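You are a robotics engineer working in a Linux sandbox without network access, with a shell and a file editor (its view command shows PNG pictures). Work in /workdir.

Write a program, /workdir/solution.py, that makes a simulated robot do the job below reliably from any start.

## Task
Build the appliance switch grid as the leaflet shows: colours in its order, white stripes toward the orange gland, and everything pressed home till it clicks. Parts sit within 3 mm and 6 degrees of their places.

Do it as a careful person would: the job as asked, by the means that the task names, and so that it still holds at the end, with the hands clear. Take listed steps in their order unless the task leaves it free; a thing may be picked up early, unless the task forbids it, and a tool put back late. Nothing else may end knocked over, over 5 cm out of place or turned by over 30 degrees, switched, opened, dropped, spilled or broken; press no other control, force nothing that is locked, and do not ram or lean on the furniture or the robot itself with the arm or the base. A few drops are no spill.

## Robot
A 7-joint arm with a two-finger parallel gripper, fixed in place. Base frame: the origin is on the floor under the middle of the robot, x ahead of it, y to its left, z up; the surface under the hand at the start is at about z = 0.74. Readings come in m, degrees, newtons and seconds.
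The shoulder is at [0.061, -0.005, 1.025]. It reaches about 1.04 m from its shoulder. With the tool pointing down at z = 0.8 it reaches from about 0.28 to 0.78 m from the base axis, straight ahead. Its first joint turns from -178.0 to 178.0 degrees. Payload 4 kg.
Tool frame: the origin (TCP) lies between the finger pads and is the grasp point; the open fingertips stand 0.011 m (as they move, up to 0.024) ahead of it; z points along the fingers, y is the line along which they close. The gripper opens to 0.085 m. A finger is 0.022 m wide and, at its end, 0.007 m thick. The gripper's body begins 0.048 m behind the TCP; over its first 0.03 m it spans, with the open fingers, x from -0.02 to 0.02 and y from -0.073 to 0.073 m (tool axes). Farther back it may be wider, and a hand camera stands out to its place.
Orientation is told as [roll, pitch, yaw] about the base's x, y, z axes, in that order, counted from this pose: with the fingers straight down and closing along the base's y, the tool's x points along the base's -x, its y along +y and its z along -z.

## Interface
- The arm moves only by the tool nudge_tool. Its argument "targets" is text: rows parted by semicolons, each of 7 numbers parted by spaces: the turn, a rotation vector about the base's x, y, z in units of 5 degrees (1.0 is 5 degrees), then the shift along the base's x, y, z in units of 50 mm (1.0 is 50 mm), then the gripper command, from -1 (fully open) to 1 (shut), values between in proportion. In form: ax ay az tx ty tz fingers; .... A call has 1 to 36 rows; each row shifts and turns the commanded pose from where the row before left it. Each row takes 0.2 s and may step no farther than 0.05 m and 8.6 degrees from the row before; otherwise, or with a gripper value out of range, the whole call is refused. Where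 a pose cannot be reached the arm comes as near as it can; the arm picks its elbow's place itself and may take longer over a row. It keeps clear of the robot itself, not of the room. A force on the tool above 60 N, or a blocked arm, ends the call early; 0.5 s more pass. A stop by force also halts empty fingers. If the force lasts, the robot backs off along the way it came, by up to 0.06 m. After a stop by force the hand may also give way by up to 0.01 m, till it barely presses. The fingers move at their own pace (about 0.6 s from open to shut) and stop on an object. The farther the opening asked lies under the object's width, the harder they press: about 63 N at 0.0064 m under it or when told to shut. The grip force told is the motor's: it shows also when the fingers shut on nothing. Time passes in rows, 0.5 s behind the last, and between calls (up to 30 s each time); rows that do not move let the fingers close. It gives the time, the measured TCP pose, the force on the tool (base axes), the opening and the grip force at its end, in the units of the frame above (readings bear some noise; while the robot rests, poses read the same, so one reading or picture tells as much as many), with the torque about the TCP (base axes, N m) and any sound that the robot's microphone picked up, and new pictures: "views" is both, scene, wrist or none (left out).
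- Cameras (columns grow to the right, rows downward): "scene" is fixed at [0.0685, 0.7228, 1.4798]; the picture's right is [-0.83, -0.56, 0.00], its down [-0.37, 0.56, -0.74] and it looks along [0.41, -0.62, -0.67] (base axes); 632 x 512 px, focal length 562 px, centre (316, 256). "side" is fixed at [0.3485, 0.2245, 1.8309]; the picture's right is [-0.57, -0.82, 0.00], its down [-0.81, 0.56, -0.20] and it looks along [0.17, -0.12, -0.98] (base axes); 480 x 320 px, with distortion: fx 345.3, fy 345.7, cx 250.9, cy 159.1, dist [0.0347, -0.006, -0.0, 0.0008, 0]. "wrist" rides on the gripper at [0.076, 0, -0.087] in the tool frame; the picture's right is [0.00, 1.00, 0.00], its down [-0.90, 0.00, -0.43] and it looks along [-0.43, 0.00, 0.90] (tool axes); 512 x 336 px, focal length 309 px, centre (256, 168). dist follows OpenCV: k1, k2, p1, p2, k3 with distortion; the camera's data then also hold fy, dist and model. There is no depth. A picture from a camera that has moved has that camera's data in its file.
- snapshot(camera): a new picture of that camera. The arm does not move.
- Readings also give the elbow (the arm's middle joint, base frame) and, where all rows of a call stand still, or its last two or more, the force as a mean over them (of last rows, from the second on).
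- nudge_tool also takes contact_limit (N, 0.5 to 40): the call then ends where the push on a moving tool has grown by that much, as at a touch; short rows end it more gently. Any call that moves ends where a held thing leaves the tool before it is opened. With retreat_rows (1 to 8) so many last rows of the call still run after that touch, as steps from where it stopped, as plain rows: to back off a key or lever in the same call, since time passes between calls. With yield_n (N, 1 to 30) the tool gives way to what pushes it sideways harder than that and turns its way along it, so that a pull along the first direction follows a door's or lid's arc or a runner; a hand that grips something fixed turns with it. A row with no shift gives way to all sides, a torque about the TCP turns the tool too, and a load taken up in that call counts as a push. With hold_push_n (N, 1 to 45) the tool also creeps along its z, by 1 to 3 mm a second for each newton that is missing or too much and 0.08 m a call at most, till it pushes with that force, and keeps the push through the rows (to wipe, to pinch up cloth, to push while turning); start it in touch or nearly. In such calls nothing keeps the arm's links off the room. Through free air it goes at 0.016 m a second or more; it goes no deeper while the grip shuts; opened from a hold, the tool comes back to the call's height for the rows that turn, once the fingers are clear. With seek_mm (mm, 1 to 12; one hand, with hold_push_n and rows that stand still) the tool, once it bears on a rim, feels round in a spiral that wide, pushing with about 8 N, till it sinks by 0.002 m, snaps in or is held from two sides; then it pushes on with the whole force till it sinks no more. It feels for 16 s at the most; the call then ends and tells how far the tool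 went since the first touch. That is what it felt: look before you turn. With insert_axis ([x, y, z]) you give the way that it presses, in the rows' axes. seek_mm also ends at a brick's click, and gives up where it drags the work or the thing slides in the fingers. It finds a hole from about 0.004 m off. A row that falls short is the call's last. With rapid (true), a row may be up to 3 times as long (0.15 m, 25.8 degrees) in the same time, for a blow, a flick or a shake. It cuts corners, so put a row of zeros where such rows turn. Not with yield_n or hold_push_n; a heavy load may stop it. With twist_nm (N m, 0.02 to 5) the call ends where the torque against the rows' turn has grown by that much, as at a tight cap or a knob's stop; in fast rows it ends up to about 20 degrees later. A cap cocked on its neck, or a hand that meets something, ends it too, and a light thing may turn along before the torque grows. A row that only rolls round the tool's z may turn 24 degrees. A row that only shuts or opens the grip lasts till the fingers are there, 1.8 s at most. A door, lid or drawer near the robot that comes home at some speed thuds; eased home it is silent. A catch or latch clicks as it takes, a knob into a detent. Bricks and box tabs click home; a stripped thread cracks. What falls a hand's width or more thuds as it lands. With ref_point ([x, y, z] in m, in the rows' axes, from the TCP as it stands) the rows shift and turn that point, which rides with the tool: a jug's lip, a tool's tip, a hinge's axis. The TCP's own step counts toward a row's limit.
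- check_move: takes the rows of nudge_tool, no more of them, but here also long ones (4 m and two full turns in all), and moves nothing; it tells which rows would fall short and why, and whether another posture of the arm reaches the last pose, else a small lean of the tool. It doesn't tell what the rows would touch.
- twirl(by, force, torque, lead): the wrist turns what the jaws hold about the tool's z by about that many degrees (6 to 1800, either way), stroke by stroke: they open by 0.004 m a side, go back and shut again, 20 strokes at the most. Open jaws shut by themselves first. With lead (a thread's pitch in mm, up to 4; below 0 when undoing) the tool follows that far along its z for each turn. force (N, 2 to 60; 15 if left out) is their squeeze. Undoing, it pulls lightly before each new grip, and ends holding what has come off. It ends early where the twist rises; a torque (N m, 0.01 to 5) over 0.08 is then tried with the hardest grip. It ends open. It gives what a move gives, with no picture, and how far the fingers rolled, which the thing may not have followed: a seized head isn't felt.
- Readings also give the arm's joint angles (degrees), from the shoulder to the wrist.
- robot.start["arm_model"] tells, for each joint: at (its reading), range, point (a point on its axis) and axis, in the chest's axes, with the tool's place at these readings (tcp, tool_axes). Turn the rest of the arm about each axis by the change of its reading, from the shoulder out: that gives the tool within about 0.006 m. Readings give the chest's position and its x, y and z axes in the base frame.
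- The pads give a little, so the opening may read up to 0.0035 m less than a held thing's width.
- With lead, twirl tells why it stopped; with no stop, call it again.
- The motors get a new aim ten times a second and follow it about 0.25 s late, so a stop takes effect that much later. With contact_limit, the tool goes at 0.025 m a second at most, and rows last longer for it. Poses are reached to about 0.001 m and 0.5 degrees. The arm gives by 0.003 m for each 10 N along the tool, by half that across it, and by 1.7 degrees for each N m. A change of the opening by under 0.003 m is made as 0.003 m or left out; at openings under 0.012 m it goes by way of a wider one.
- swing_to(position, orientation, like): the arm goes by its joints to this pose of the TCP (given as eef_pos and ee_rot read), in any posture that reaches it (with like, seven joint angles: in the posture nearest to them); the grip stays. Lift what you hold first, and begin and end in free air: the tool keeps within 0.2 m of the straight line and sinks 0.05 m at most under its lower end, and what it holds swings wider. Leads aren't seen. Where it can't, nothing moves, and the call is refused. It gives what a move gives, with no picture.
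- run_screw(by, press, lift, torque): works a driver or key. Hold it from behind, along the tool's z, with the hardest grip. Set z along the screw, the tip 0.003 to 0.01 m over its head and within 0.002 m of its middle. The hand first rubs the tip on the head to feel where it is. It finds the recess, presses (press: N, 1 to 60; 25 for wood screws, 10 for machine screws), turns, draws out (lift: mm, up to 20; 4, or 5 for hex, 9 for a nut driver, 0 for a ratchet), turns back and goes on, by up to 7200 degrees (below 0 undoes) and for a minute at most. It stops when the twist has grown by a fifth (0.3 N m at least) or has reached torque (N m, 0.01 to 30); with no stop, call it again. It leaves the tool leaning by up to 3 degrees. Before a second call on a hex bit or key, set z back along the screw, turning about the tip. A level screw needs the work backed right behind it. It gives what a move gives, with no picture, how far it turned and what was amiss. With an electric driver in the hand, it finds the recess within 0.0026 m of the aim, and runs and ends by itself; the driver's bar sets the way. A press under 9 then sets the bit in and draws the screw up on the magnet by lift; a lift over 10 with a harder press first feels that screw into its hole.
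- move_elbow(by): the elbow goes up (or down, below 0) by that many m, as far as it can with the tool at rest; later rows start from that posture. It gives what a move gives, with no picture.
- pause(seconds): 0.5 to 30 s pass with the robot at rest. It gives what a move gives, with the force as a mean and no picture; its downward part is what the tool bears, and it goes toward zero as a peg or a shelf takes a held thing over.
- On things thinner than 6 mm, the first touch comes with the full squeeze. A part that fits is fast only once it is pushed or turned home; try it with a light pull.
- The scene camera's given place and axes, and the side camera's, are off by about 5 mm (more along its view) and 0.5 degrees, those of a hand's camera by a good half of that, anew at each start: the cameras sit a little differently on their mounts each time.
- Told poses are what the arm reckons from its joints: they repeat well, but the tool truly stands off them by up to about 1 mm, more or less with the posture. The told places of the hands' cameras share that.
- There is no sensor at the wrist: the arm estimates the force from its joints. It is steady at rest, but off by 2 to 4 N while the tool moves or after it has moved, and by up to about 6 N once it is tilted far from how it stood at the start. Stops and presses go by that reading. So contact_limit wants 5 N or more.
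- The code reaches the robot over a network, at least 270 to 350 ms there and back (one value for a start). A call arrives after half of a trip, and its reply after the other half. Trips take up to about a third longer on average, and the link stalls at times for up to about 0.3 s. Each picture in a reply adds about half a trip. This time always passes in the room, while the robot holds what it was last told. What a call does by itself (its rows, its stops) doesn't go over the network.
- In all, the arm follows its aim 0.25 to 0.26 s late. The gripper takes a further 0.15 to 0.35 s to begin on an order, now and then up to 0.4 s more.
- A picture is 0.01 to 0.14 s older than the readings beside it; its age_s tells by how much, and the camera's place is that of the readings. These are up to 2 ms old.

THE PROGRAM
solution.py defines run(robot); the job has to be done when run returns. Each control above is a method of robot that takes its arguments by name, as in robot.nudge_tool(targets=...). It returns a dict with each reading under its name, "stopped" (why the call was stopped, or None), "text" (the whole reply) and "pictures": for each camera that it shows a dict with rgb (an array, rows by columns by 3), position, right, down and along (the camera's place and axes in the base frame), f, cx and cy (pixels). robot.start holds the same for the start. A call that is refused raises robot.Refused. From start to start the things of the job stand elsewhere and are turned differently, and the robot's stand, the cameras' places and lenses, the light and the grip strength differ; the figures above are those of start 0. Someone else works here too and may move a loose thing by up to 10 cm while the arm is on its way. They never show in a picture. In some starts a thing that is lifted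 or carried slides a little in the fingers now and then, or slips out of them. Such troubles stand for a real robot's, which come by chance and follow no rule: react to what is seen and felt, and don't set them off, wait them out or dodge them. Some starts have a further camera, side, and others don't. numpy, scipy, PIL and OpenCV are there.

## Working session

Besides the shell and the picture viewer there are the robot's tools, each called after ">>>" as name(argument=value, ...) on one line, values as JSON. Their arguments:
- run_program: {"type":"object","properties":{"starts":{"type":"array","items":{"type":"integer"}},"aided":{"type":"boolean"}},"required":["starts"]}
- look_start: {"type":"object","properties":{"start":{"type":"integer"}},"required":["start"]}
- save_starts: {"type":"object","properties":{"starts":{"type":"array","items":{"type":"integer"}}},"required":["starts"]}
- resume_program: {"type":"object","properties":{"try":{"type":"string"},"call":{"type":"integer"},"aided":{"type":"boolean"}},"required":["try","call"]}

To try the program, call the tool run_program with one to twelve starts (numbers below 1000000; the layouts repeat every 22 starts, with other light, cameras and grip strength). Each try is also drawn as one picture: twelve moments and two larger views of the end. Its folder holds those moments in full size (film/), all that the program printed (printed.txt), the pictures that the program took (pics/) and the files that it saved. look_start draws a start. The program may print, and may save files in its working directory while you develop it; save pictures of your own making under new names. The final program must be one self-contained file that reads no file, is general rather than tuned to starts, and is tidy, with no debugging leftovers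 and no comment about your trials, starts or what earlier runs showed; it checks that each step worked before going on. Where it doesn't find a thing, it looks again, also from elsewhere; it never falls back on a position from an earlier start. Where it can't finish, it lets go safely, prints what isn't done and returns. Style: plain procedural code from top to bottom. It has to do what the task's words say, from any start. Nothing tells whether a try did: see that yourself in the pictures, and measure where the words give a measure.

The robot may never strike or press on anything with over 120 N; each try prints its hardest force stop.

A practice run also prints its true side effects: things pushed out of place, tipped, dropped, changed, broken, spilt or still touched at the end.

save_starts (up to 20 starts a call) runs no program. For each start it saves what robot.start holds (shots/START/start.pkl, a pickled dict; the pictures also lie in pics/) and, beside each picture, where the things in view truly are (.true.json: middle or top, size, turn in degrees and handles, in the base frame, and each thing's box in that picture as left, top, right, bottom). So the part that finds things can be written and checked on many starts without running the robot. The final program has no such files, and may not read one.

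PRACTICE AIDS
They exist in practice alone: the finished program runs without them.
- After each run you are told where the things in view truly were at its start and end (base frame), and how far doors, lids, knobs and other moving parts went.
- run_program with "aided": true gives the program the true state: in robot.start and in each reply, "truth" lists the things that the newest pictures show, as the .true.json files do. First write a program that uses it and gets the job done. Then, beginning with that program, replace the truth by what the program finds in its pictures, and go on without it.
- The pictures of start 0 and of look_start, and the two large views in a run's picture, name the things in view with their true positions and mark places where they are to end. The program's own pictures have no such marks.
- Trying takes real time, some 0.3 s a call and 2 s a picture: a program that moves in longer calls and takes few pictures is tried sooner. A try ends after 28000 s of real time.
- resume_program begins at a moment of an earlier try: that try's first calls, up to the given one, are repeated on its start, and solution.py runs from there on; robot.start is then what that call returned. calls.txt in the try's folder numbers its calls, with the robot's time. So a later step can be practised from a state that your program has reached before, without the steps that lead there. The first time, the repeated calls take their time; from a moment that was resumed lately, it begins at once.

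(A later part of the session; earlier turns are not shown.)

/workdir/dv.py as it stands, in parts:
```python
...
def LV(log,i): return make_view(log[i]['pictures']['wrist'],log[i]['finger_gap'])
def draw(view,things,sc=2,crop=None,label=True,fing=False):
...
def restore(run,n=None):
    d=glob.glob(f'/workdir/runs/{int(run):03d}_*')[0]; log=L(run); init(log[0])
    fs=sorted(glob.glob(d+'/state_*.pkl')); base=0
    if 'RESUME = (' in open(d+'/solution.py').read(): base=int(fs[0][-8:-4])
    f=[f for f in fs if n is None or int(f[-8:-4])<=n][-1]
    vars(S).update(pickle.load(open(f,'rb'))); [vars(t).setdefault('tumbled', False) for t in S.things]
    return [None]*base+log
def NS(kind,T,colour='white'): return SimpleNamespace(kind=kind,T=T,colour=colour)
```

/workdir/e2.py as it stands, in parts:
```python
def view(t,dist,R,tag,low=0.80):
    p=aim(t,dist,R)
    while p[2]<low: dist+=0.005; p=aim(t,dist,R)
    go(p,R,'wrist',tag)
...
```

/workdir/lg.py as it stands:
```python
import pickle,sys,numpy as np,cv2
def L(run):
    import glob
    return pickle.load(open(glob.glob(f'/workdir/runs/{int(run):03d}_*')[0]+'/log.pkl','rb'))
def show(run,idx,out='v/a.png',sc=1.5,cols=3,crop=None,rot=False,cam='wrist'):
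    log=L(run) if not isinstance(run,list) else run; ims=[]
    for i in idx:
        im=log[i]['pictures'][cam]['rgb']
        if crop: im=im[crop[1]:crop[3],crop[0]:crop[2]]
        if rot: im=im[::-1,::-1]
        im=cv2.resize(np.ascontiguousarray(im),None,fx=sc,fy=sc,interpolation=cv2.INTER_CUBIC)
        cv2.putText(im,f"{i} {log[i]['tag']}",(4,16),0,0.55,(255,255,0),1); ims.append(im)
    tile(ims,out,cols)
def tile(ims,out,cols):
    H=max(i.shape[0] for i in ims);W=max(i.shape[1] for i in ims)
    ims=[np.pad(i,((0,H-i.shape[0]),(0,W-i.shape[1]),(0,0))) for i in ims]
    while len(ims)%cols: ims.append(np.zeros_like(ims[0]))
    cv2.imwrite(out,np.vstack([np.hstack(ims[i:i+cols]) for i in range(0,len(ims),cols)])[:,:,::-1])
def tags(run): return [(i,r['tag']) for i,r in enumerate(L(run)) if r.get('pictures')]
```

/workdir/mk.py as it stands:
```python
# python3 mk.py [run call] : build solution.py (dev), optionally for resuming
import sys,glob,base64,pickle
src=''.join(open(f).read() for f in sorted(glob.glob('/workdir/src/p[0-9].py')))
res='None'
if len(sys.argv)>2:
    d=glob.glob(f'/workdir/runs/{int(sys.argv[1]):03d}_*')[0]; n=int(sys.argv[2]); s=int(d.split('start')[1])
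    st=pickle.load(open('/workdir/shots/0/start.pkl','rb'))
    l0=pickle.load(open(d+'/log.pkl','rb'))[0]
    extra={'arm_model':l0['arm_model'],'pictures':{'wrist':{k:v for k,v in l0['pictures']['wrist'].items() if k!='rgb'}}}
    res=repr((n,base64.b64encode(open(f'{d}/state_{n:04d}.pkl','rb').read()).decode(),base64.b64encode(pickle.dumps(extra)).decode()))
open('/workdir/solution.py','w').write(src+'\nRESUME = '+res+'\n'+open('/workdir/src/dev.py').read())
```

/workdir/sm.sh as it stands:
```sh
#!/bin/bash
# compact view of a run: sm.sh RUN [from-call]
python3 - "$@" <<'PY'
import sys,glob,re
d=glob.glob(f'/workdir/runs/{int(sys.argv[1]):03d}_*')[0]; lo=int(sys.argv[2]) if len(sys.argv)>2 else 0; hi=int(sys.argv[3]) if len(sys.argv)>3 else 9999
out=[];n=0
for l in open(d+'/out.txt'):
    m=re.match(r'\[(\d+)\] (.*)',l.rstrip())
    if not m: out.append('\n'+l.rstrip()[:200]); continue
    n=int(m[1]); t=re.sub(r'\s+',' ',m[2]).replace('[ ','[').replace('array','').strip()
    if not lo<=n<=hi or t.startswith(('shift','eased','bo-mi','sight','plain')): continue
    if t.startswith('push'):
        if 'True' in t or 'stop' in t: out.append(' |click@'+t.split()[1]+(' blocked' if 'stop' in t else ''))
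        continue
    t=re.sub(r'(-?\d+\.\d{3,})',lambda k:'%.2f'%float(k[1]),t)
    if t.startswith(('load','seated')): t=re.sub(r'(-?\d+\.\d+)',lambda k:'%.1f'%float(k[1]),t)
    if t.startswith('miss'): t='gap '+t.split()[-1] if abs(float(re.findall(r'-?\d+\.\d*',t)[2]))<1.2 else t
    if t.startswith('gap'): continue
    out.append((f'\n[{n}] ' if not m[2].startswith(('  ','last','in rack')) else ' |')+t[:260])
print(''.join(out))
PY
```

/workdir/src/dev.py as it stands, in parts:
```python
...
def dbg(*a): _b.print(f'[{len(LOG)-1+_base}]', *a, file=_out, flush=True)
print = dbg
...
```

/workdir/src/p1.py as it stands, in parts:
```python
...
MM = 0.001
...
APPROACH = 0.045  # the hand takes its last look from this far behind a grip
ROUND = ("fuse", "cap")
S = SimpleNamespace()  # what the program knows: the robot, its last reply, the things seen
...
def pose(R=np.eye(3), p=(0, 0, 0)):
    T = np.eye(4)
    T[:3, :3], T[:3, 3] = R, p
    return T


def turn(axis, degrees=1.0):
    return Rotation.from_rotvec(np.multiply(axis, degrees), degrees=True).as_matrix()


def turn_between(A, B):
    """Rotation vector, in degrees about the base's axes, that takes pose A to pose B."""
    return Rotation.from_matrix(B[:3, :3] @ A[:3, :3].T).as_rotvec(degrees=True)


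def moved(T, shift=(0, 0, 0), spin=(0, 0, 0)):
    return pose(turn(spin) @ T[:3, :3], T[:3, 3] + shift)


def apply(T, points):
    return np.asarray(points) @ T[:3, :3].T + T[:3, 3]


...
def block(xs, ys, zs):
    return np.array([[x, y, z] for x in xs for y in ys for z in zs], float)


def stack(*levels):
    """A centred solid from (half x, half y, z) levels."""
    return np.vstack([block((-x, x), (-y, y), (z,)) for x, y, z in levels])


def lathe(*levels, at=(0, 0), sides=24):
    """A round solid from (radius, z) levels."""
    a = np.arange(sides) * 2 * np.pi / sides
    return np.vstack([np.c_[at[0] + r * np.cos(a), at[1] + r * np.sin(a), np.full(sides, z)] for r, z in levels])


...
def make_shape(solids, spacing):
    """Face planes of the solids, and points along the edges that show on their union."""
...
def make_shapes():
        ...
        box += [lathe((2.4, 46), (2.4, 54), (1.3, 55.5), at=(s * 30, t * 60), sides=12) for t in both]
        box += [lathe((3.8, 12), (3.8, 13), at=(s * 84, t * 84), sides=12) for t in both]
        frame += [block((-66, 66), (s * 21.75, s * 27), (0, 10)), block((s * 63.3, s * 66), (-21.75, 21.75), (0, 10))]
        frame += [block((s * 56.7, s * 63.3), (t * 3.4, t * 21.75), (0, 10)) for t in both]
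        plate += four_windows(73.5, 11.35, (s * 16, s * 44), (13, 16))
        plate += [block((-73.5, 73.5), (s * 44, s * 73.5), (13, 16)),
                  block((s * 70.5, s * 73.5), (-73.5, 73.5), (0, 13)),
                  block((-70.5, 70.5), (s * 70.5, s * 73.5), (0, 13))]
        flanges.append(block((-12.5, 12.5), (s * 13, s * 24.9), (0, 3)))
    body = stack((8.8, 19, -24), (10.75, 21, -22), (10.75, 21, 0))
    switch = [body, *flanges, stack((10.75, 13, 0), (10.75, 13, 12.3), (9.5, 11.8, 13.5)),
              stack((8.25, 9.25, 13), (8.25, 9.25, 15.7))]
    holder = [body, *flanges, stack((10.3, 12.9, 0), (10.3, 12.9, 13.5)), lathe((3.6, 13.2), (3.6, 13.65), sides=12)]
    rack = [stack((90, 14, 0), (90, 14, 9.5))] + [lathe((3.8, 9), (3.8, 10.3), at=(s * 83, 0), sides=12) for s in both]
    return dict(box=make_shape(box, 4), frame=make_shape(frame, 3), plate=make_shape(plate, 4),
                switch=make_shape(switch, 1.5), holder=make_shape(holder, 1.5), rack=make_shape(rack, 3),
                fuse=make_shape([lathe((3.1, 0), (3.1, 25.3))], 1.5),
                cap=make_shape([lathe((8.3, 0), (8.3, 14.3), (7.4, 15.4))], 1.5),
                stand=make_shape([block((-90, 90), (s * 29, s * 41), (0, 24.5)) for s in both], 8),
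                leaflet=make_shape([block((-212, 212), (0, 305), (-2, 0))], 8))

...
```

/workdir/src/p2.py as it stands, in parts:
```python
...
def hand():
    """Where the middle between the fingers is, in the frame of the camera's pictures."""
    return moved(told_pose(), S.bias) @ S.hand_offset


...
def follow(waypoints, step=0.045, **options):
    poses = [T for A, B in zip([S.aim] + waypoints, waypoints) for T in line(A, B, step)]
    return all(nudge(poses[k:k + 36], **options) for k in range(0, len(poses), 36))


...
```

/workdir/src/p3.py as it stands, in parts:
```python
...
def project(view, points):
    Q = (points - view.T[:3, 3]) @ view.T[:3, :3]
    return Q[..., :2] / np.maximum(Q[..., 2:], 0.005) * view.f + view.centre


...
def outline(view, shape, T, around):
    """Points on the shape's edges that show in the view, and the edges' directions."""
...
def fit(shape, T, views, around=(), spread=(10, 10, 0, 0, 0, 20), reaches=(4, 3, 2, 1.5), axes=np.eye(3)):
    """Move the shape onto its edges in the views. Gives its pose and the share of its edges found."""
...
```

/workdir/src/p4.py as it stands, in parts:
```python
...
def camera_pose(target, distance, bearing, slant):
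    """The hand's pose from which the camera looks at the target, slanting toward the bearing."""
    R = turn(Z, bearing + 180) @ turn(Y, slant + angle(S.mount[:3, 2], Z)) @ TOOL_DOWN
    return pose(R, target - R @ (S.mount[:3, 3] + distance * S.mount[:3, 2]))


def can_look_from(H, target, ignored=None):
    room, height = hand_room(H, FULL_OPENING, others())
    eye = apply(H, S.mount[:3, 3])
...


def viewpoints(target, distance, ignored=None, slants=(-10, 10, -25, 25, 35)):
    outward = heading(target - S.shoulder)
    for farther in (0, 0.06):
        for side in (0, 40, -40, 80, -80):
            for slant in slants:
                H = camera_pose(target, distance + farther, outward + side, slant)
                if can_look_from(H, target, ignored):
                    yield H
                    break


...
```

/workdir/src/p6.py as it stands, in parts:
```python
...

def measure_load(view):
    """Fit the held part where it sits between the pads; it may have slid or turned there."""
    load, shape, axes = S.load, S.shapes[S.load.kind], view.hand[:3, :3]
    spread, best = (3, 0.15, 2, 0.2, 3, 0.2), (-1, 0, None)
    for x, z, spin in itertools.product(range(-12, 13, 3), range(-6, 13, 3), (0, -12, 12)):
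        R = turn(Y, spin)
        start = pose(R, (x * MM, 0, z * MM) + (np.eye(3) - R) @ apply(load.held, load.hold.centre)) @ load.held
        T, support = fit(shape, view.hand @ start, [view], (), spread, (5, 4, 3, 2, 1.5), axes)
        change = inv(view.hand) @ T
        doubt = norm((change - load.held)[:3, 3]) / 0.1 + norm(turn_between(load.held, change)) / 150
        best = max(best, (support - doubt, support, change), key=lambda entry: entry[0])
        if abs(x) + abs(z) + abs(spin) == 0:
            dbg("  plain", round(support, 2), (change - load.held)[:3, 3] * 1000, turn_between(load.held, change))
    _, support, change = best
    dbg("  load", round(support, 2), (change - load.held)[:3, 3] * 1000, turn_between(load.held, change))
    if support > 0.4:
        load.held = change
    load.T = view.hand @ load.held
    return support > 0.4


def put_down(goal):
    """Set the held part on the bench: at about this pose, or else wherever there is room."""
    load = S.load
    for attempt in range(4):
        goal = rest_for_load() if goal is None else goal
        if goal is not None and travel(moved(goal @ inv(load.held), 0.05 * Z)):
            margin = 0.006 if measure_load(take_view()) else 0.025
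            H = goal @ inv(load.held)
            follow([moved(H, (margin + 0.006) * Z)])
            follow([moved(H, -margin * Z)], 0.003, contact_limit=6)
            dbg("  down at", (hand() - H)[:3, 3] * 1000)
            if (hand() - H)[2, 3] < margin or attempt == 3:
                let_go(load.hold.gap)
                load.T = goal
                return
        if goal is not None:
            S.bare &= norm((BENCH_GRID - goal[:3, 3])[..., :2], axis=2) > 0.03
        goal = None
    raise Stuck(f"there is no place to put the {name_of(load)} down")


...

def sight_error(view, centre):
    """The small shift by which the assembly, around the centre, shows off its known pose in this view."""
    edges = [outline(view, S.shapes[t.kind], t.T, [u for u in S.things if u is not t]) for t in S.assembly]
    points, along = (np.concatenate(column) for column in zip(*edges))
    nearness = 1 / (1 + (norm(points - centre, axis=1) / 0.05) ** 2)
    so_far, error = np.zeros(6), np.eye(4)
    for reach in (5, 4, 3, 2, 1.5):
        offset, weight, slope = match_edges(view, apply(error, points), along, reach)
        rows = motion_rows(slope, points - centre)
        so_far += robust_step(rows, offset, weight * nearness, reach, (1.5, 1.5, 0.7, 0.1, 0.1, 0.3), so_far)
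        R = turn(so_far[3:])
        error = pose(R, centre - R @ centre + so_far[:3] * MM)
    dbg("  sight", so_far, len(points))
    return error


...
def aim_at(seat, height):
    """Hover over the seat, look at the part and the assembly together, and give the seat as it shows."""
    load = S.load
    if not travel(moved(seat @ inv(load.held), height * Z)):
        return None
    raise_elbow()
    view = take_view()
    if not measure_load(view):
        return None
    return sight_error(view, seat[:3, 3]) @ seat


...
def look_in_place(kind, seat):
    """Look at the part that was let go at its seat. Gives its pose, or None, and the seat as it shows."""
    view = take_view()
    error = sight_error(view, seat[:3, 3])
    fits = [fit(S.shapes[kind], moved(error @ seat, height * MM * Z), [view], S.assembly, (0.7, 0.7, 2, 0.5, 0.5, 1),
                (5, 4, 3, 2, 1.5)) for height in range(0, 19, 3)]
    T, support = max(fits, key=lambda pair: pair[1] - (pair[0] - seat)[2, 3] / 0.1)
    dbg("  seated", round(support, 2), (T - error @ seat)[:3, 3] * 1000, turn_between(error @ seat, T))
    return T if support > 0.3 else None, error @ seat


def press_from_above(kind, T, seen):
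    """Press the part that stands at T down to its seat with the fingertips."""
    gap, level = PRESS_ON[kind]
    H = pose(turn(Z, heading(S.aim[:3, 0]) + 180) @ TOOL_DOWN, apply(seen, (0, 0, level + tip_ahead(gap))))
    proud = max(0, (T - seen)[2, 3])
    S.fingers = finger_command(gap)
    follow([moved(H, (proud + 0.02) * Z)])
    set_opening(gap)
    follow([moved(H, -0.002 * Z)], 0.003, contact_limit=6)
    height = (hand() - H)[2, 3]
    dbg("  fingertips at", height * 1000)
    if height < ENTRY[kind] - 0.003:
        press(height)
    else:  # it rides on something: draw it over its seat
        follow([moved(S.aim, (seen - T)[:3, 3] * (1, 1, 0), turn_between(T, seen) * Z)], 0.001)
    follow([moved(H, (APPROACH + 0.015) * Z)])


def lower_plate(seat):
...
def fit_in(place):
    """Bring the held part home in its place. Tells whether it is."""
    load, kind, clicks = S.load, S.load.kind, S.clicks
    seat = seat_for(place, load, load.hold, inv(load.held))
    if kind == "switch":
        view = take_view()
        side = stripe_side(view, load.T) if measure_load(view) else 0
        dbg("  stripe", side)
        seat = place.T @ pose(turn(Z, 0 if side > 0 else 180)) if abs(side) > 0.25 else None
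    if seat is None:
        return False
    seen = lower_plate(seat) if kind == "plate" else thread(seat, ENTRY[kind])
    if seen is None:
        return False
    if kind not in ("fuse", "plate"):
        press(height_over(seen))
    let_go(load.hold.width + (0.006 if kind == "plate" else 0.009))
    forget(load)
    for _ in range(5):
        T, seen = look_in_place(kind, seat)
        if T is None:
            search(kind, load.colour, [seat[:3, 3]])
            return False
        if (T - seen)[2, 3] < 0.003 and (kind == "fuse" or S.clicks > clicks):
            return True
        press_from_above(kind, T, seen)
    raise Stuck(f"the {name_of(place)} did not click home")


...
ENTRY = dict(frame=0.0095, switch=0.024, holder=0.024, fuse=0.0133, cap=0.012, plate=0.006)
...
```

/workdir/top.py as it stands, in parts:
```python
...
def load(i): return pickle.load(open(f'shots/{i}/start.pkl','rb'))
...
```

```bash
cd /workdir && python3 -c "
from lg import *
print([(i+178,t[:22]) for i,t in tags(22) if 400<i+178<480])" && cat > t6.py <<'E'
from dv import *
log=restore(22,424)
ii=[i+178 for i,t in tags(22) if 'look_in' in t and i+178>424][0]
v=LV(log,ii); pl=S.places[0]
e=sight_error(v,pl.T[:3,3])
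things=[NS('holder',e@pl.T)]+[NS(t.kind,e@t.T) for t in S.assembly]
a=draw(v,things,5,40); b=draw(v,[NS('holder',e@pl.T@pose(p=(0,0,0)))],5,40)
raw=draw(v,[],5); P,_=outline(v,S.shapes['holder'],e@pl.T,things[1:]); uv=project(v,P)*5; lo=(uv.min(0)-200).astype(int).clip(0); hi=(uv.max(0)+200).astype(int)
tile([a,raw[lo[1]:hi[1],lo[0]:hi[0]]],'v/a.png',2)
E
python3 t6.py
```

```text
[(411, 'take_view<look_in_plac'), (424, 'take_view<look_in_plac'), (427, 'take_view<view_from<vi'), (429, 'take_view<pick_up'), (435, 'take_view<put_down'), (442, 'take_view<view_from<vi'), (444, 'take_view<pick_up'), (450, 'take_view<aim_at<threa'), (461, 'take_view<look_in_plac'), (473, 'take_view<look_in_plac')]
  sight [-0.0747 -0.3084  0.1186 -0.0018 -0.1211  0.0981] 2345
```

View /workdir/v/a.png

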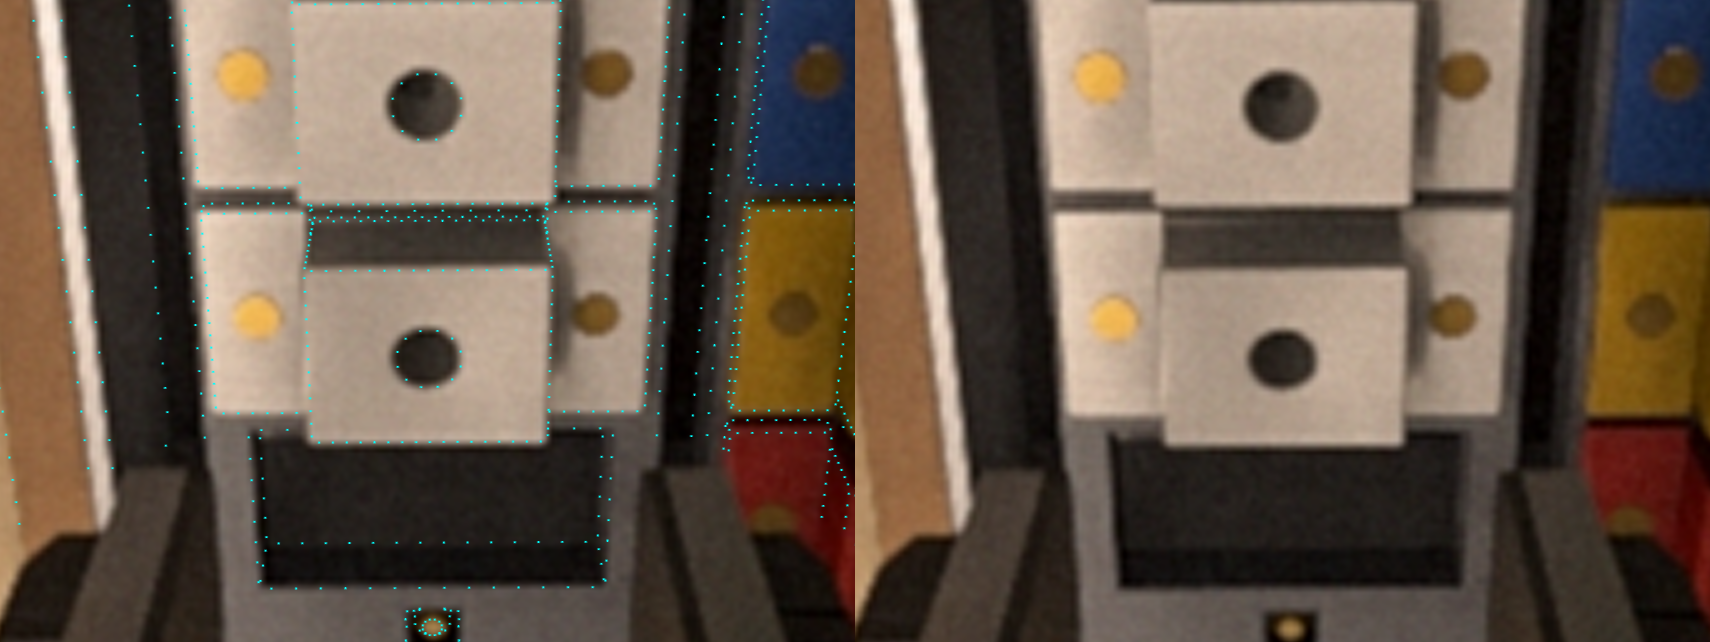

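```bash
cd /workdir && cat > t6.py <<'E'
from dv import *
import itertools
def holder(nx,ny,fl,fx,top=13.5,hole=3.6):
    body = stack((8.8, 19, -24), (10.75, 21, -22), (10.75, 21, 0))
    flanges=[block((-fx, fx), (s * 13, s * fl), (0, 3)) for s in (-1,1)]
    return make_shape([body, *flanges, stack((nx, ny, 0), (nx, ny, top)), lathe((hole, top-.3), (hole, top+.15), sides=12)],1.5)
cases=[]
for n in (317,358,424):
    log=restore(22,n)
    for ii in [i+178 for i,t in tags(22) if 'look_in' in t and i+178>n][:1 if n==317 else 2]:
        v=LV(log,ii); pl=S.places[0]; e=sight_error(v,pl.T[:3,3]); cases.append((v,e@pl.T,list(S.assembly)))
for p in [(10.3,12.9,24.9,12.5),(10.7,13.1,25.1,12.6),(10.6,13.15,25.2,12.6,13.5,3.7),(10.6,13.15,25.2,12.6,14,3.7),(10.5,13.1,25.15,12.6,14,3.6),(10.75,13.2,25.2,12.65,13.7,3.7)]:
    sh=holder(*p); r=[]
    for v,T,a in cases:
        T2,s=fit(sh,T,[v],a,(.7,.7,2,.5,.5,1),(5,4,3,2,1.5)); r.append([s,*(T2-T)[:3,3]*1000])
    print(p,np.mean(r,0).round(2),np.std(r,0).round(2))
E
python3 t6.py | grep -v sight
```

```text
(10.3, 12.9, 24.9, 12.5) [ 0.7  -0.53  1.26  2.6 ] [0.04 0.05 0.44 0.43]
(10.7, 13.1, 25.1, 12.6) [ 0.74 -0.45  0.06  0.42] [0.01 0.06 0.17 0.56]
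(10.6, 13.15, 25.2, 12.6, 13.5, 3.7) [ 0.71 -0.66  0.87  1.62] [0.03 0.04 0.33 0.31]
(10.6, 13.15, 25.2, 12.6, 14, 3.7) [ 0.71 -0.66  0.86  1.29] [0.03 0.05 0.38 0.47]
(10.5, 13.1, 25.15, 12.6, 14, 3.6) [ 0.71 -0.63  0.97  1.56] [0.02 0.05 0.38 0.43]
(10.75, 13.2, 25.2, 12.65, 13.7, 3.7) [ 0.71 -0.54  0.07  0.29] [0.02 0.02 0.2  0.3 ]
```

```bash
cd /workdir && python3 - <<'E'
def sub(f,a,b,n=1):
    s=open(f).read(); assert a in s,(f,a); open(f,'w').write(s.replace(a,b,n))
sub('src/p1.py','block((-12.5, 12.5), (s * 13, s * 24.9), (0, 3))','block((-12.55, 12.55), (s * 13, s * 25.05), (0, 3))')
sub('src/p1.py','stack((10.3, 12.9, 0), (10.3, 12.9, 13.5))','stack((10.75, 13.1, 0), (10.75, 13.1, 13.5))')
sub('src/p6.py','''def sight_error(view, centre):''','''def sight_error(view, centre, radius=0.05):''')
sub('src/p6.py','''(norm(points - centre, axis=1) / 0.05) ** 2)''','''(norm(points - centre, axis=1) / radius) ** 2)''')
sub('src/p6.py','''    return sight_error(view, seat[:3, 3]) @ seat
''','''    if load.kind == "fuse":
        return sight_error(view, apply(seat, ENTRY["fuse"] * Z), 0.008) @ seat
    return sight_error(view, seat[:3, 3]) @ seat
''')
sub('src/p6.py','''    """Press the part that stands at T down to its seat with the fingertips."""''','''    """Press the part that stands at T down with the fingertips. Gives how far over its seat it stood."""''')
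sub('src/p6.py','''    follow([moved(H, (APPROACH + 0.015) * Z)])
''','''    follow([moved(H, (APPROACH + 0.015) * Z)])
    return height
''')
sub('src/p6.py','''        if (T - seen)[2, 3] < 0.003 and (kind == "fuse" or S.clicks > clicks):
            return True
        press_from_above(kind, T, seen)
''','''        proud = (T - seen)[2, 3]
        if proud > 0.0028 or kind != "fuse" and S.clicks == clicks:
            proud = press_from_above(kind, T, seen) + 0.001
        if proud < 0.0028 and (kind == "fuse" or S.clicks > clicks):
            return True
''')
E
head -3 runs/022_start1/calls.txt; tail -2 runs/022_start1/calls.txt; sed -i "s/    l0=pickle.load(open(d+'\/log.pkl','rb'))\[0\]/    l0=pickle.load(open(d+'\/log.pkl','rb'))[0]/" mk.py; python3 mk.py 22 424
```

```text
1 9.8 s nudge_tool
2 10.9 s move_elbow
3 12.0 s move_elbow
524 1127.5 s nudge_tool
525 1128.8 s nudge_tool
```

>>> resume_program(try="022_start1", call=424)

```text
start 1: the program ran to its end; ended at 1293 s after 159 calls; force stops 0; side effects: none; picture: runs/023_start1/film.png
truly, at the start (base frame, m): brown fuse middle [0.77, -0.083, 0.753], turned -90.0 degrees; brown fuse middle [0.77, -0.173, 0.753], turned -90.0 degrees; black fuse middle [0.77, -0.038, 0.753], turned -90.0 degrees; red fuse middle [0.77, -0.128, 0.753], turned -90.0 degrees; grid frame middle [0.476, 0.393, 0.745], turned 149.0 degrees; grid frame middle [0.645, 0.317, 0.745], turned -9.0 degrees; washer switch middle [0.556, -0.211, 0.752], turned -175.0 degrees; fridge switch middle [0.408, 0.007, 0.752], turned 99.0 degrees; hood switch middle [0.551, 0.125, 0.752], turned -11.0 degrees; hob switch middle [0.657, -0.308, 0.752], turned 115.0 degrees; fuse holder middle [0.704,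 0.008, 0.752], turned -92.0 degrees; fuse holder middle [0.492, 0.03, 0.752], turned -25.0 degrees; fuse holder middle [0.786, 0.042, 0.752], turned 70.0 degrees; fuse holder middle [0.561, -0.06, 0.752], turned -1.0 degrees; fuse cap middle [0.858, 0.473, 0.748], turned -15.0 degrees; fuse cap middle [0.727, 0.389, 0.748], turned -175.0 degrees
truly, at the end (base frame, m): brown fuse middle [0.605, 0.177, 0.759], turned -1.0 degrees; brown fuse middle [0.663, 0.166, 0.759], turned 90.0 degrees; black fuse middle [0.64, 0.136, 0.809], turned -46.0 degrees; red fuse middle [0.639, 0.108, 0.809], turned -165.0 degrees; grid frame middle [0.7, 0.15, 0.791], turned 90.0 degrees; grid frame middle [0.64, 0.15, 0.791], turned -90.0 degrees; washer switch middle [0.7, 0.192, 0.793], turned -90.0 degrees; fridge switch middle [0.699, 0.164, 0.793], turned -90.0 degrees; hood switch middle [0.554, 0.272, 0.76], turned -176.0 degrees; hob switch middle [0.658, -0.305, 0.752], turned 114.0 degrees; fuse holder middle [0.639, 0.136, 0.791], turned -90.0 degrees; fuse holder middle [0.498, 0.023, 0.752], turned -11.0 degrees; fuse holder middle [0.786, 0.042, 0.752], turned 70.0 degrees; fuse holder middle [0.639, 0.108, 0.791], turned -90.0 degrees; fuse cap middle [0.858, 0.473, 0.748], turned -15.0 degrees; fuse cap middle [0.727, 0.389, 0.748], turned -175.0 degrees
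```

```bash
cd /workdir && ./sm.sh 23
```

```text
[424] ===== 10 holder white clock 938.3
[429] white holder [0.64 -0.07 0.75] tilt 85 merit 1.59 grip 26 15 0.57 (([0.46, 0.34, 0.76]), 0, 70) |last look 0.75 0.83 |load 0.9 [-1.4 0.0 0.7] [0.0 -0.5 -0.0] |down at [-0.04 -0.5 -0.99]
[444] white holder [0.46 0.34 0.76] tilt 0 merit 1.66 grip 26 0 0.18 final |last look 0.68 0.75 |load 0.7 [0.8 -0.0 2.8 ] [-0.1 -0.6 -0.0] |touch at 16.8 [0.31 0.51] |click@41 |seated 0.7 [-0.6 0.2 0.7] [-0.2 0.0 -0.1]
[463] ===== 11 holder white clock 1035.6
[466] white holder [0.56 -0.06 0.75] tilt 85 merit 1.62 grip 26 15 2.31 (([0.56, -0.14, 0.76]), 0, 70) |last look 0.77 0.87 |load 0.9 [-1.1 -0.0 0.4] [-0.0 -0.7 0.0] |down at [-0.1 0.08 -0.51]
[483] white holder [0.56 -0.14 0.76] tilt 0 merit 1.64 grip 26 0 0.18 final |last look 0.8 0.93 |load 0.7 [0.1 -0.0 -0.0] [-0.0 0.9 0.0] |touch at 13.3 [0.62 -0.16] |click@33 |seated 0.7 [-0.5 -0.1 -0.3] [-0.3 0.0 0.3]
[502] ===== 12 fuse brown clock 1125.0 |in rack 0.78
[505] brown fuse [0.77 -0.08 0.75] tilt 0 merit 0 grip 6 5 0.44 final |in rack 0.86 |load 0.9 [3.4 0.0 -6.0] [0. -3.4 0. ] |touch at -2.0 [-0.31 0.56] |seated 0.5 [0.1 0.4 7.4] [-0.1 0. -0. ] |fingertips at -1.83
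[524] ===== 13 fuse brown clock 1171.0 |in rack 0.82
[527] brown fuse [0.77 -0.17 0.75] tilt 0 merit 0 grip 6 10 0.53 final |in rack 0.74 |load 0.8 [0.6 -0.0 4.0] [-0. 8.8 0. ] |touch at -1.1 [0.36 -0.38] |seated 0.4 [0.6 -0.3 1.4] [0.0 0.1 0. ]
[541] ===== 14 fuse black clock 1207.1 |in rack 0.77
[544] black fuse [0.77 -0.04 0.75] tilt 0 merit 0 grip 6 5 0.53 final |in rack 0.89 |load 0.9 [-1.5 0.0 -2.7 ] [0.0 1.4 0. ] |touch at 3.3 [0.59 -0.96] |seated 0.8 [0.2 0.3 -0.9] [-0.0 0.1 -0. ]
[557] ===== 15 fuse red clock 1241.2 |in rack 0.82
[560] red fuse [0.77 -0.13 0.75] tilt 0 merit 0 grip 6 5 0.44 final |in rack 0.91 |load 0.9 [3.4 0.0 -5.6 ] [-0. -1.9 -0. ] |touch at 19.5 [0.43 0.57] |load 0.9 [-0.1 0.0 0.0] [0.0 0.7 0. ] |touch at 19.1 [0.94 0.6 ] |sought 5.6 [-0.94 -1.9 ] |seated 0.9 [-0.6 -0.0 -0.5] [0. -0.1 0. ]
[582] ===== 16 cap black clock 1290.5
[582] Stopped: there is no place to look from.
[583] real time 497 in calls 454 pictures 32
```

```bash
cd /workdir && python3 -c "
from lg import *
tg=[(i,t) for i,t in tags(23) if i+424>502]
print([(i+424,t[10:18]) for i,t in tg])
show(23,[i for i,t in tg if 'aim_at' in t][:5]+[i for i,t in tg if 'look_in' in t][-1:],crop=(170,110,342,290),sc=2.6,cols=3)
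"; grep -A1 plain runs/023_start1/out.txt | tail -14
```

```text
[(505, 'view_fro'), (507, 'pick_up'), (513, 'aim_at<t'), (518, 'look_in_'), (527, 'view_fro'), (529, 'pick_up'), (536, 'aim_at<t'), (541, 'look_in_'), (544, 'view_fro'), (546, 'pick_up'), (552, 'aim_at<t'), (557, 'look_in_'), (560, 'view_fro'), (562, 'pick_up'), (569, 'aim_at<t'), (575, 'aim_at<t'), (582, 'look_in_')]
[513]   plain 0.76 [-0.29 -0.01  0.42] [-0.   -0.44 -0.  ]
[513]   load 0.94 [ 3.38  0.03 -6.05] [ 0.   -3.43  0.  ]
--
[536]   plain 0.56 [-1.19 -0.02  0.19] [ 0.   -0.43  0.  ]
[536]   load 0.77 [ 0.62 -0.04  3.97] [-0.    8.83  0.  ]
--
[552]   plain 0.65 [-0.15 -0.01  0.41] [-0. -0. -0.]
[552]   load 0.86 [-1.46  0.02 -2.7 ] [0.01 1.37 0.  ]
--
[569]   plain 0.71 [ 0.18 -0.01 -0.07] [-0.01  0.82 -0.  ]
[569]   load 0.89 [ 3.36  0.02 -5.6 ] [-0.   -1.92 -0.  ]
--
[575]   plain 0.91 [-0.07  0.03  0.03] [0.01 0.73 0.  ]
[575]   load 0.91 [-0.07  0.03  0.03] [0.01 0.73 0.  ]
```

View /workdir/v/a.png

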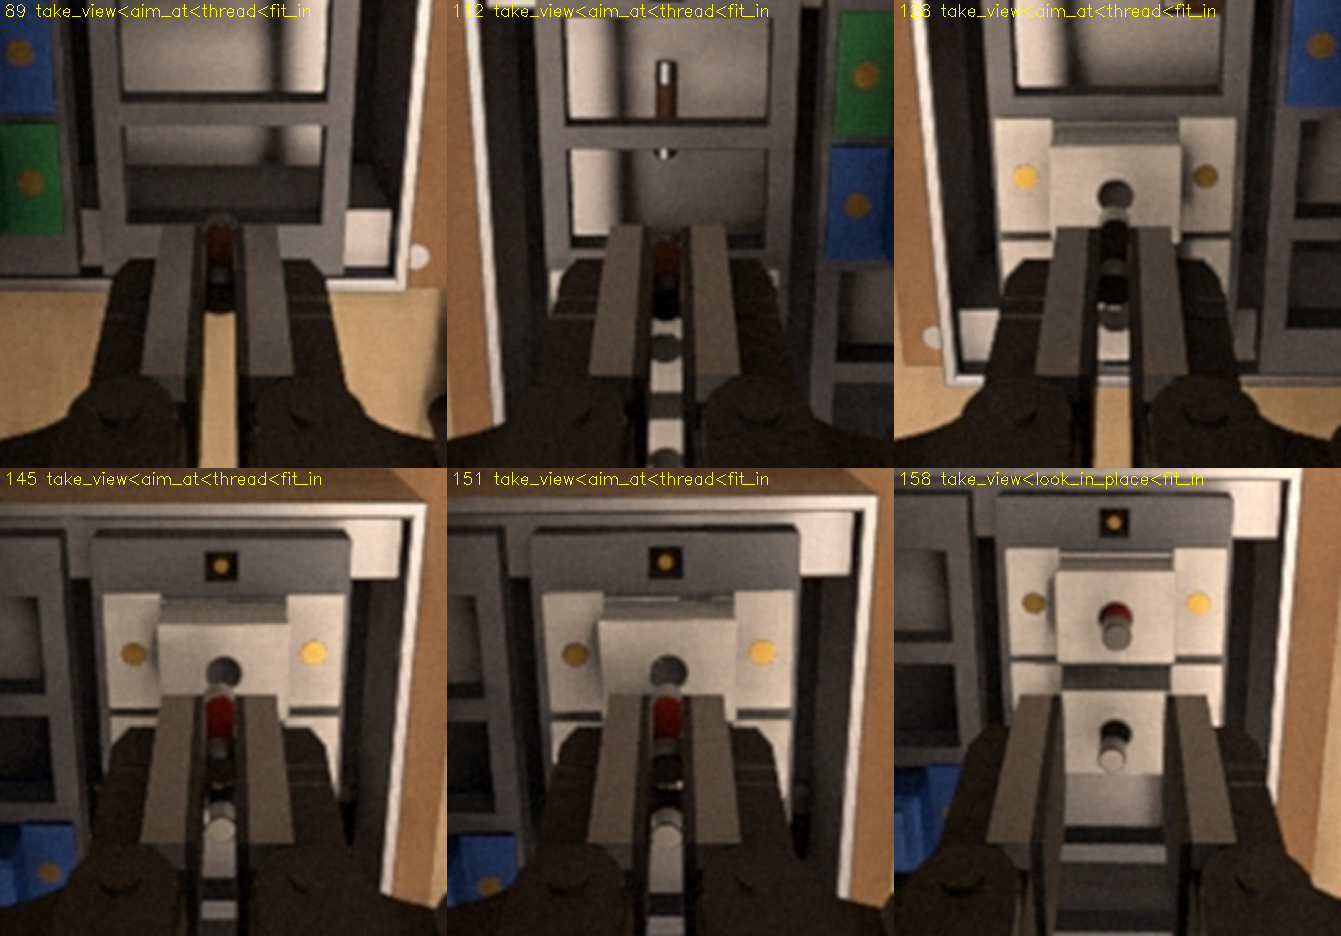

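```bash
cd /workdir && python3 - <<'E'
def sub(f,a,b,n=1):
    s=open(f).read(); assert a in s,(f,a); open(f,'w').write(s.replace(a,b,n))
s=open('src/p6.py').read()
a=s.index('def measure_load'); b=s.index('def put_down')
s=s[:a]+'''def measure_load(view):
    """Fit the held part where it sits between the pads; it may have slid or turned there."""
    load, shape, axes = S.load, S.shapes[S.load.kind], view.hand[:3, :3]
    spread, starts = (3, 0.15, 2, 0.2, 3, 0.2), itertools.product(range(-12, 13, 3), range(-6, 13, 3), (0, -12, 12))
    if load.kind in ROUND:  # too little shows of these for more than a slide straight down
        spread, starts = (0.2, 0.1, 0.2, 0.2, 0.5, 0.2), [(*(-slide * axes[2, ::2]), 0) for slide in range(-3, 10)]
    best = -1, 0, None
    for x, z, spin in starts:
        R = turn(Y, spin)
        start = pose(R, (x * MM, 0, z * MM) + (np.eye(3) - R) @ apply(load.held, load.hold.centre)) @ load.held
        T, support = fit(shape, view.hand @ start, [view], (), spread, (5, 4, 3, 2, 1.5), axes)
        change = inv(view.hand) @ T
        doubt = norm((change - load.held)[:3, 3]) / 0.05 + norm(turn_between(load.held, change)) / 150
        best = max(best, (support - doubt, support, change), key=lambda entry: entry[0])
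    _, support, change = best
    dbg("  load", round(support, 2), (change - load.held)[:3, 3] * 1000, turn_between(load.held, change))
    if support > 0.4:
        load.held = change
    load.T = view.hand @ load.held
    return support > 0.4


'''+s[b:]
s=s.replace("return T if support > 0.3 else None, error @ seat","return T if support > 0.5 else None, error @ seat")
open('src/p6.py','w').write(s)
sub('src/p4.py','''    for farther in (0, 0.06):
        for side in (0, 40, -40, 80, -80):
            for slant in slants:
                H = camera_pose(target, distance + farther, outward + side, slant)
                if can_look_from(H, target, ignored):''','''    for farther, higher in ((0, 0), (0.06, 0), (0, 0.08)):
        for side in (0, 40, -40, 80, -80):
            for slant in slants:
                H = camera_pose(target + higher * Z, distance + farther, outward + side, slant)
                if can_look_from(H, target + higher * Z, ignored):''')
E
grep seated runs/021_start1/out.txt | head -3; python3 mk.py
```

```text
[77]   seated 0.69 [ 0.45 -0.01  0.45] [ 0.06 -0.2   0.29]
[97]   seated 0.68 [-0.02  0.03  0.59] [-0.01  0.8   0.05]
[137]   seated 0.77 [-0.32 -0.24  0.68] [-0.16  0.11 -0.37]
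```

>>> run_program(starts=[0,2,3])

```text
start 0: the program ran to its end; ended at 782 s after 384 calls; force stops 0; side effects: none; picture: runs/024_start0/film.png
truly, at the start (base frame, m): brown fuse middle [0.67, -0.182, 0.753], turned -90.0 degrees; brown fuse middle [0.67, -0.272, 0.753], turned -90.0 degrees; black fuse middle [0.67, -0.137, 0.753], turned -90.0 degrees; red fuse middle [0.67, -0.227, 0.753], turned -90.0 degrees; grid frame middle [0.398, 0.1, 0.745], turned -55.0 degrees; grid frame middle [0.326, 0.326, 0.745], turned -64.0 degrees; washer switch middle [0.317, -0.106, 0.752], turned 86.0 degrees; fridge switch middle [0.602, -0.134, 0.752], turned -165.0 degrees; hood switch middle [0.354, -0.209, 0.752], turned -38.0 degrees; hob switch middle [0.528, -0.206, 0.752], turned 156.0 degrees; fuse holder middle [0.684, -0.062, 0.752], turned -161.0 degrees; fuse holder middle [0.693, 0.15, 0.752], turned -43.0 degrees; fuse holder middle [0.602, -0.246, 0.752], turned 89.0 degrees; fuse holder middle [0.47, -0.29, 0.752], turned -99.0 degrees; fuse cap middle [0.497, 0.221, 0.748], turned 16.0 degrees; fuse cap middle [0.466, 0.274, 0.748], turned -8.0 degrees
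truly, at the end (base frame, m): grid frame middle [0.6, 0.05, 0.791], turned -90.0 degrees; grid frame middle [0.54, 0.05, 0.791], turned -90.0 degrees; washer switch middle [0.6, 0.092, 0.793], turned -90.0 degrees; fridge switch middle [0.599, 0.064, 0.793], turned -90.0 degrees; hood switch middle [0.36, 0.419, 0.752], turned 54.0 degrees; hob switch middle [0.528, -0.206, 0.752], turned 156.0 degrees; fuse holder middle [0.684, -0.062, 0.752], turned -161.0 degrees; fuse holder middle [0.693, 0.15, 0.752], turned -43.0 degrees; fuse holder middle [0.602, -0.246, 0.752], turned 89.0 degrees; fuse holder middle [0.47, -0.29, 0.752], turned -99.0 degrees; fuse cap middle [0.497, 0.221, 0.748], turned 16.0 degrees; fuse cap middle [0.466, 0.274, 0.748], turned -8.0 degrees; fuse cap middle [0.705, 0.06, 0.748], turned 138.0 degrees; fuse cap middle [0.718, 0.406, 0.748], turned -116.0 degrees; cover plate middle [0.555, 0.422, 0.773], turned -90.0 degrees

start 2: the program ran to its end; ended at 604 s after 310 calls; force stops 0; side effects: none; picture: runs/024_start2/film.png
truly, at the start (base frame, m): brown fuse middle [0.67, -0.082, 0.753], turned -90.0 degrees; brown fuse middle [0.67, -0.172, 0.753], turned -90.0 degrees; black fuse middle [0.67, -0.037, 0.753], turned -90.0 degrees; red fuse middle [0.67, -0.127, 0.753], turned -90.0 degrees; grid frame middle [0.373, 0.216, 0.745], turned 26.0 degrees; grid frame middle [0.576, 0.339, 0.745], turned -162.0 degrees; washer switch middle [0.483, -0.076, 0.752], turned -25.0 degrees; fridge switch middle [0.546, -0.248, 0.752], turned -21.0 degrees; hood switch middle [0.378, -0.097, 0.752], turned -48.0 degrees; hob switch middle [0.423, 0.11, 0.752], turned -105.0 degrees; fuse holder middle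 [0.471, 0.015, 0.752], turned 85.0 degrees; fuse holder middle [0.585, -0.061, 0.752], turned -150.0 degrees; fuse holder middle [0.819, -0.169, 0.752], turned 88.0 degrees; fuse holder middle [0.419, -0.275, 0.752], turned -22.0 degrees; fuse cap middle [0.682, 0.4, 0.748], turned -61.0 degrees; fuse cap middle [0.726, 0.075, 0.748], turned -67.0 degrees
truly, at the end (base frame, m): black fuse middle [0.67, -0.037, 0.753], turned -90.0 degrees; grid frame middle [0.6, 0.15, 0.791], turned -90.0 degrees; grid frame middle [0.54, 0.15, 0.791], turned 90.0 degrees; washer switch middle [0.261, 0.478, 0.752], turned 67.0 degrees; fridge switch middle [0.546, -0.248, 0.752], turned -21.0 degrees; hood switch middle [0.378, -0.097, 0.752], turned -48.0 degrees; hob switch middle [0.423, 0.11, 0.752], turned -105.0 degrees; fuse holder middle [0.471, 0.015, 0.752], turned 85.0 degrees; fuse holder middle [0.585, -0.061, 0.752], turned -150.0 degrees; fuse holder middle [0.819, -0.169, 0.752], turned 88.0 degrees; fuse holder middle [0.419, -0.275, 0.752], turned -22.0 degrees; fuse cap middle [0.682, 0.4, 0.748], turned -61.0 degrees; fuse cap middle [0.726, 0.075, 0.748], turned -67.0 degrees; fuse cap middle [0.35, 0.374, 0.748], turned -168.0 degrees; fuse cap middle [0.7, 0.182, 0.748], turned 70.0 degrees; cover plate middle [0.555, 0.522, 0.773], turned -90.0 degrees

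start 3: the program ran to its end; ended at 998 s after 472 calls; force stops 0; side effects: none; picture: runs/024_start3/film.png
truly, at the start (base frame, m): brown fuse middle [0.67, -0.232, 0.753], turned -90.0 degrees; brown fuse middle [0.67, -0.322, 0.753], turned -90.0 degrees; black fuse middle [0.67, -0.187, 0.753], turned -90.0 degrees; red fuse middle [0.67, -0.277, 0.753], turned -90.0 degrees; grid frame middle [0.486, 0.232, 0.745], turned -81.0 degrees; grid frame middle [0.652, 0.229, 0.745], turned 4.0 degrees; washer switch middle [0.548, -0.472, 0.752], turned -97.0 degrees; fridge switch middle [0.723, -0.339, 0.752], turned 137.0 degrees; hood switch middle [0.537, -0.283, 0.752], turned -56.0 degrees; hob switch middle [0.538, -0.386, 0.752], turned 174.0 degrees; fuse holder middle [0.707, 0.05, 0.752], turned 168.0 degrees; fuse holder middle [0.712, -0.147, 0.752], turned -1.0 degrees; fuse holder middle [0.4, -0.375, 0.752], turned -117.0 degrees; fuse holder middle [0.355, -0.152, 0.752], turned 136.0 degrees; fuse cap middle [0.673, 0.314, 0.748], turned -58.0 degrees; fuse cap middle [0.383, 0.036, 0.748], turned -121.0 degrees
truly, at the end (base frame, m): grid frame middle [0.6, 0.0, 0.791], turned -90.0 degrees; grid frame middle [0.54, 0.0, 0.791], turned -90.0 degrees; washer switch middle [0.599, 0.042, 0.793], turned -90.0 degrees; fridge switch middle [0.599, 0.014, 0.793], turned -90.0 degrees; hood switch middle [0.599, -0.014, 0.793], turned -90.0 degrees; hob switch middle [0.599, -0.042, 0.793], turned -90.0 degrees; fuse holder middle [0.713, -0.001, 0.752], turned 170.0 degrees; fuse holder middle [0.712, -0.147, 0.752], turned -1.0 degrees; fuse holder middle [0.606, -0.186, 0.752], turned -166.0 degrees; fuse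 holder middle [0.501, -0.279, 0.752], turned 147.0 degrees; fuse cap middle [0.732, 0.312, 0.748], turned -47.0 degrees; fuse cap middle [0.383, 0.036, 0.748], turned -121.0 degrees; fuse cap middle [0.381, 0.097, 0.748], turned -138.0 degrees; fuse cap middle [0.618, 0.132, 0.748], turned 158.0 degrees; cover plate middle [0.613, 0.372, 0.768], turned -89.0 degrees
```

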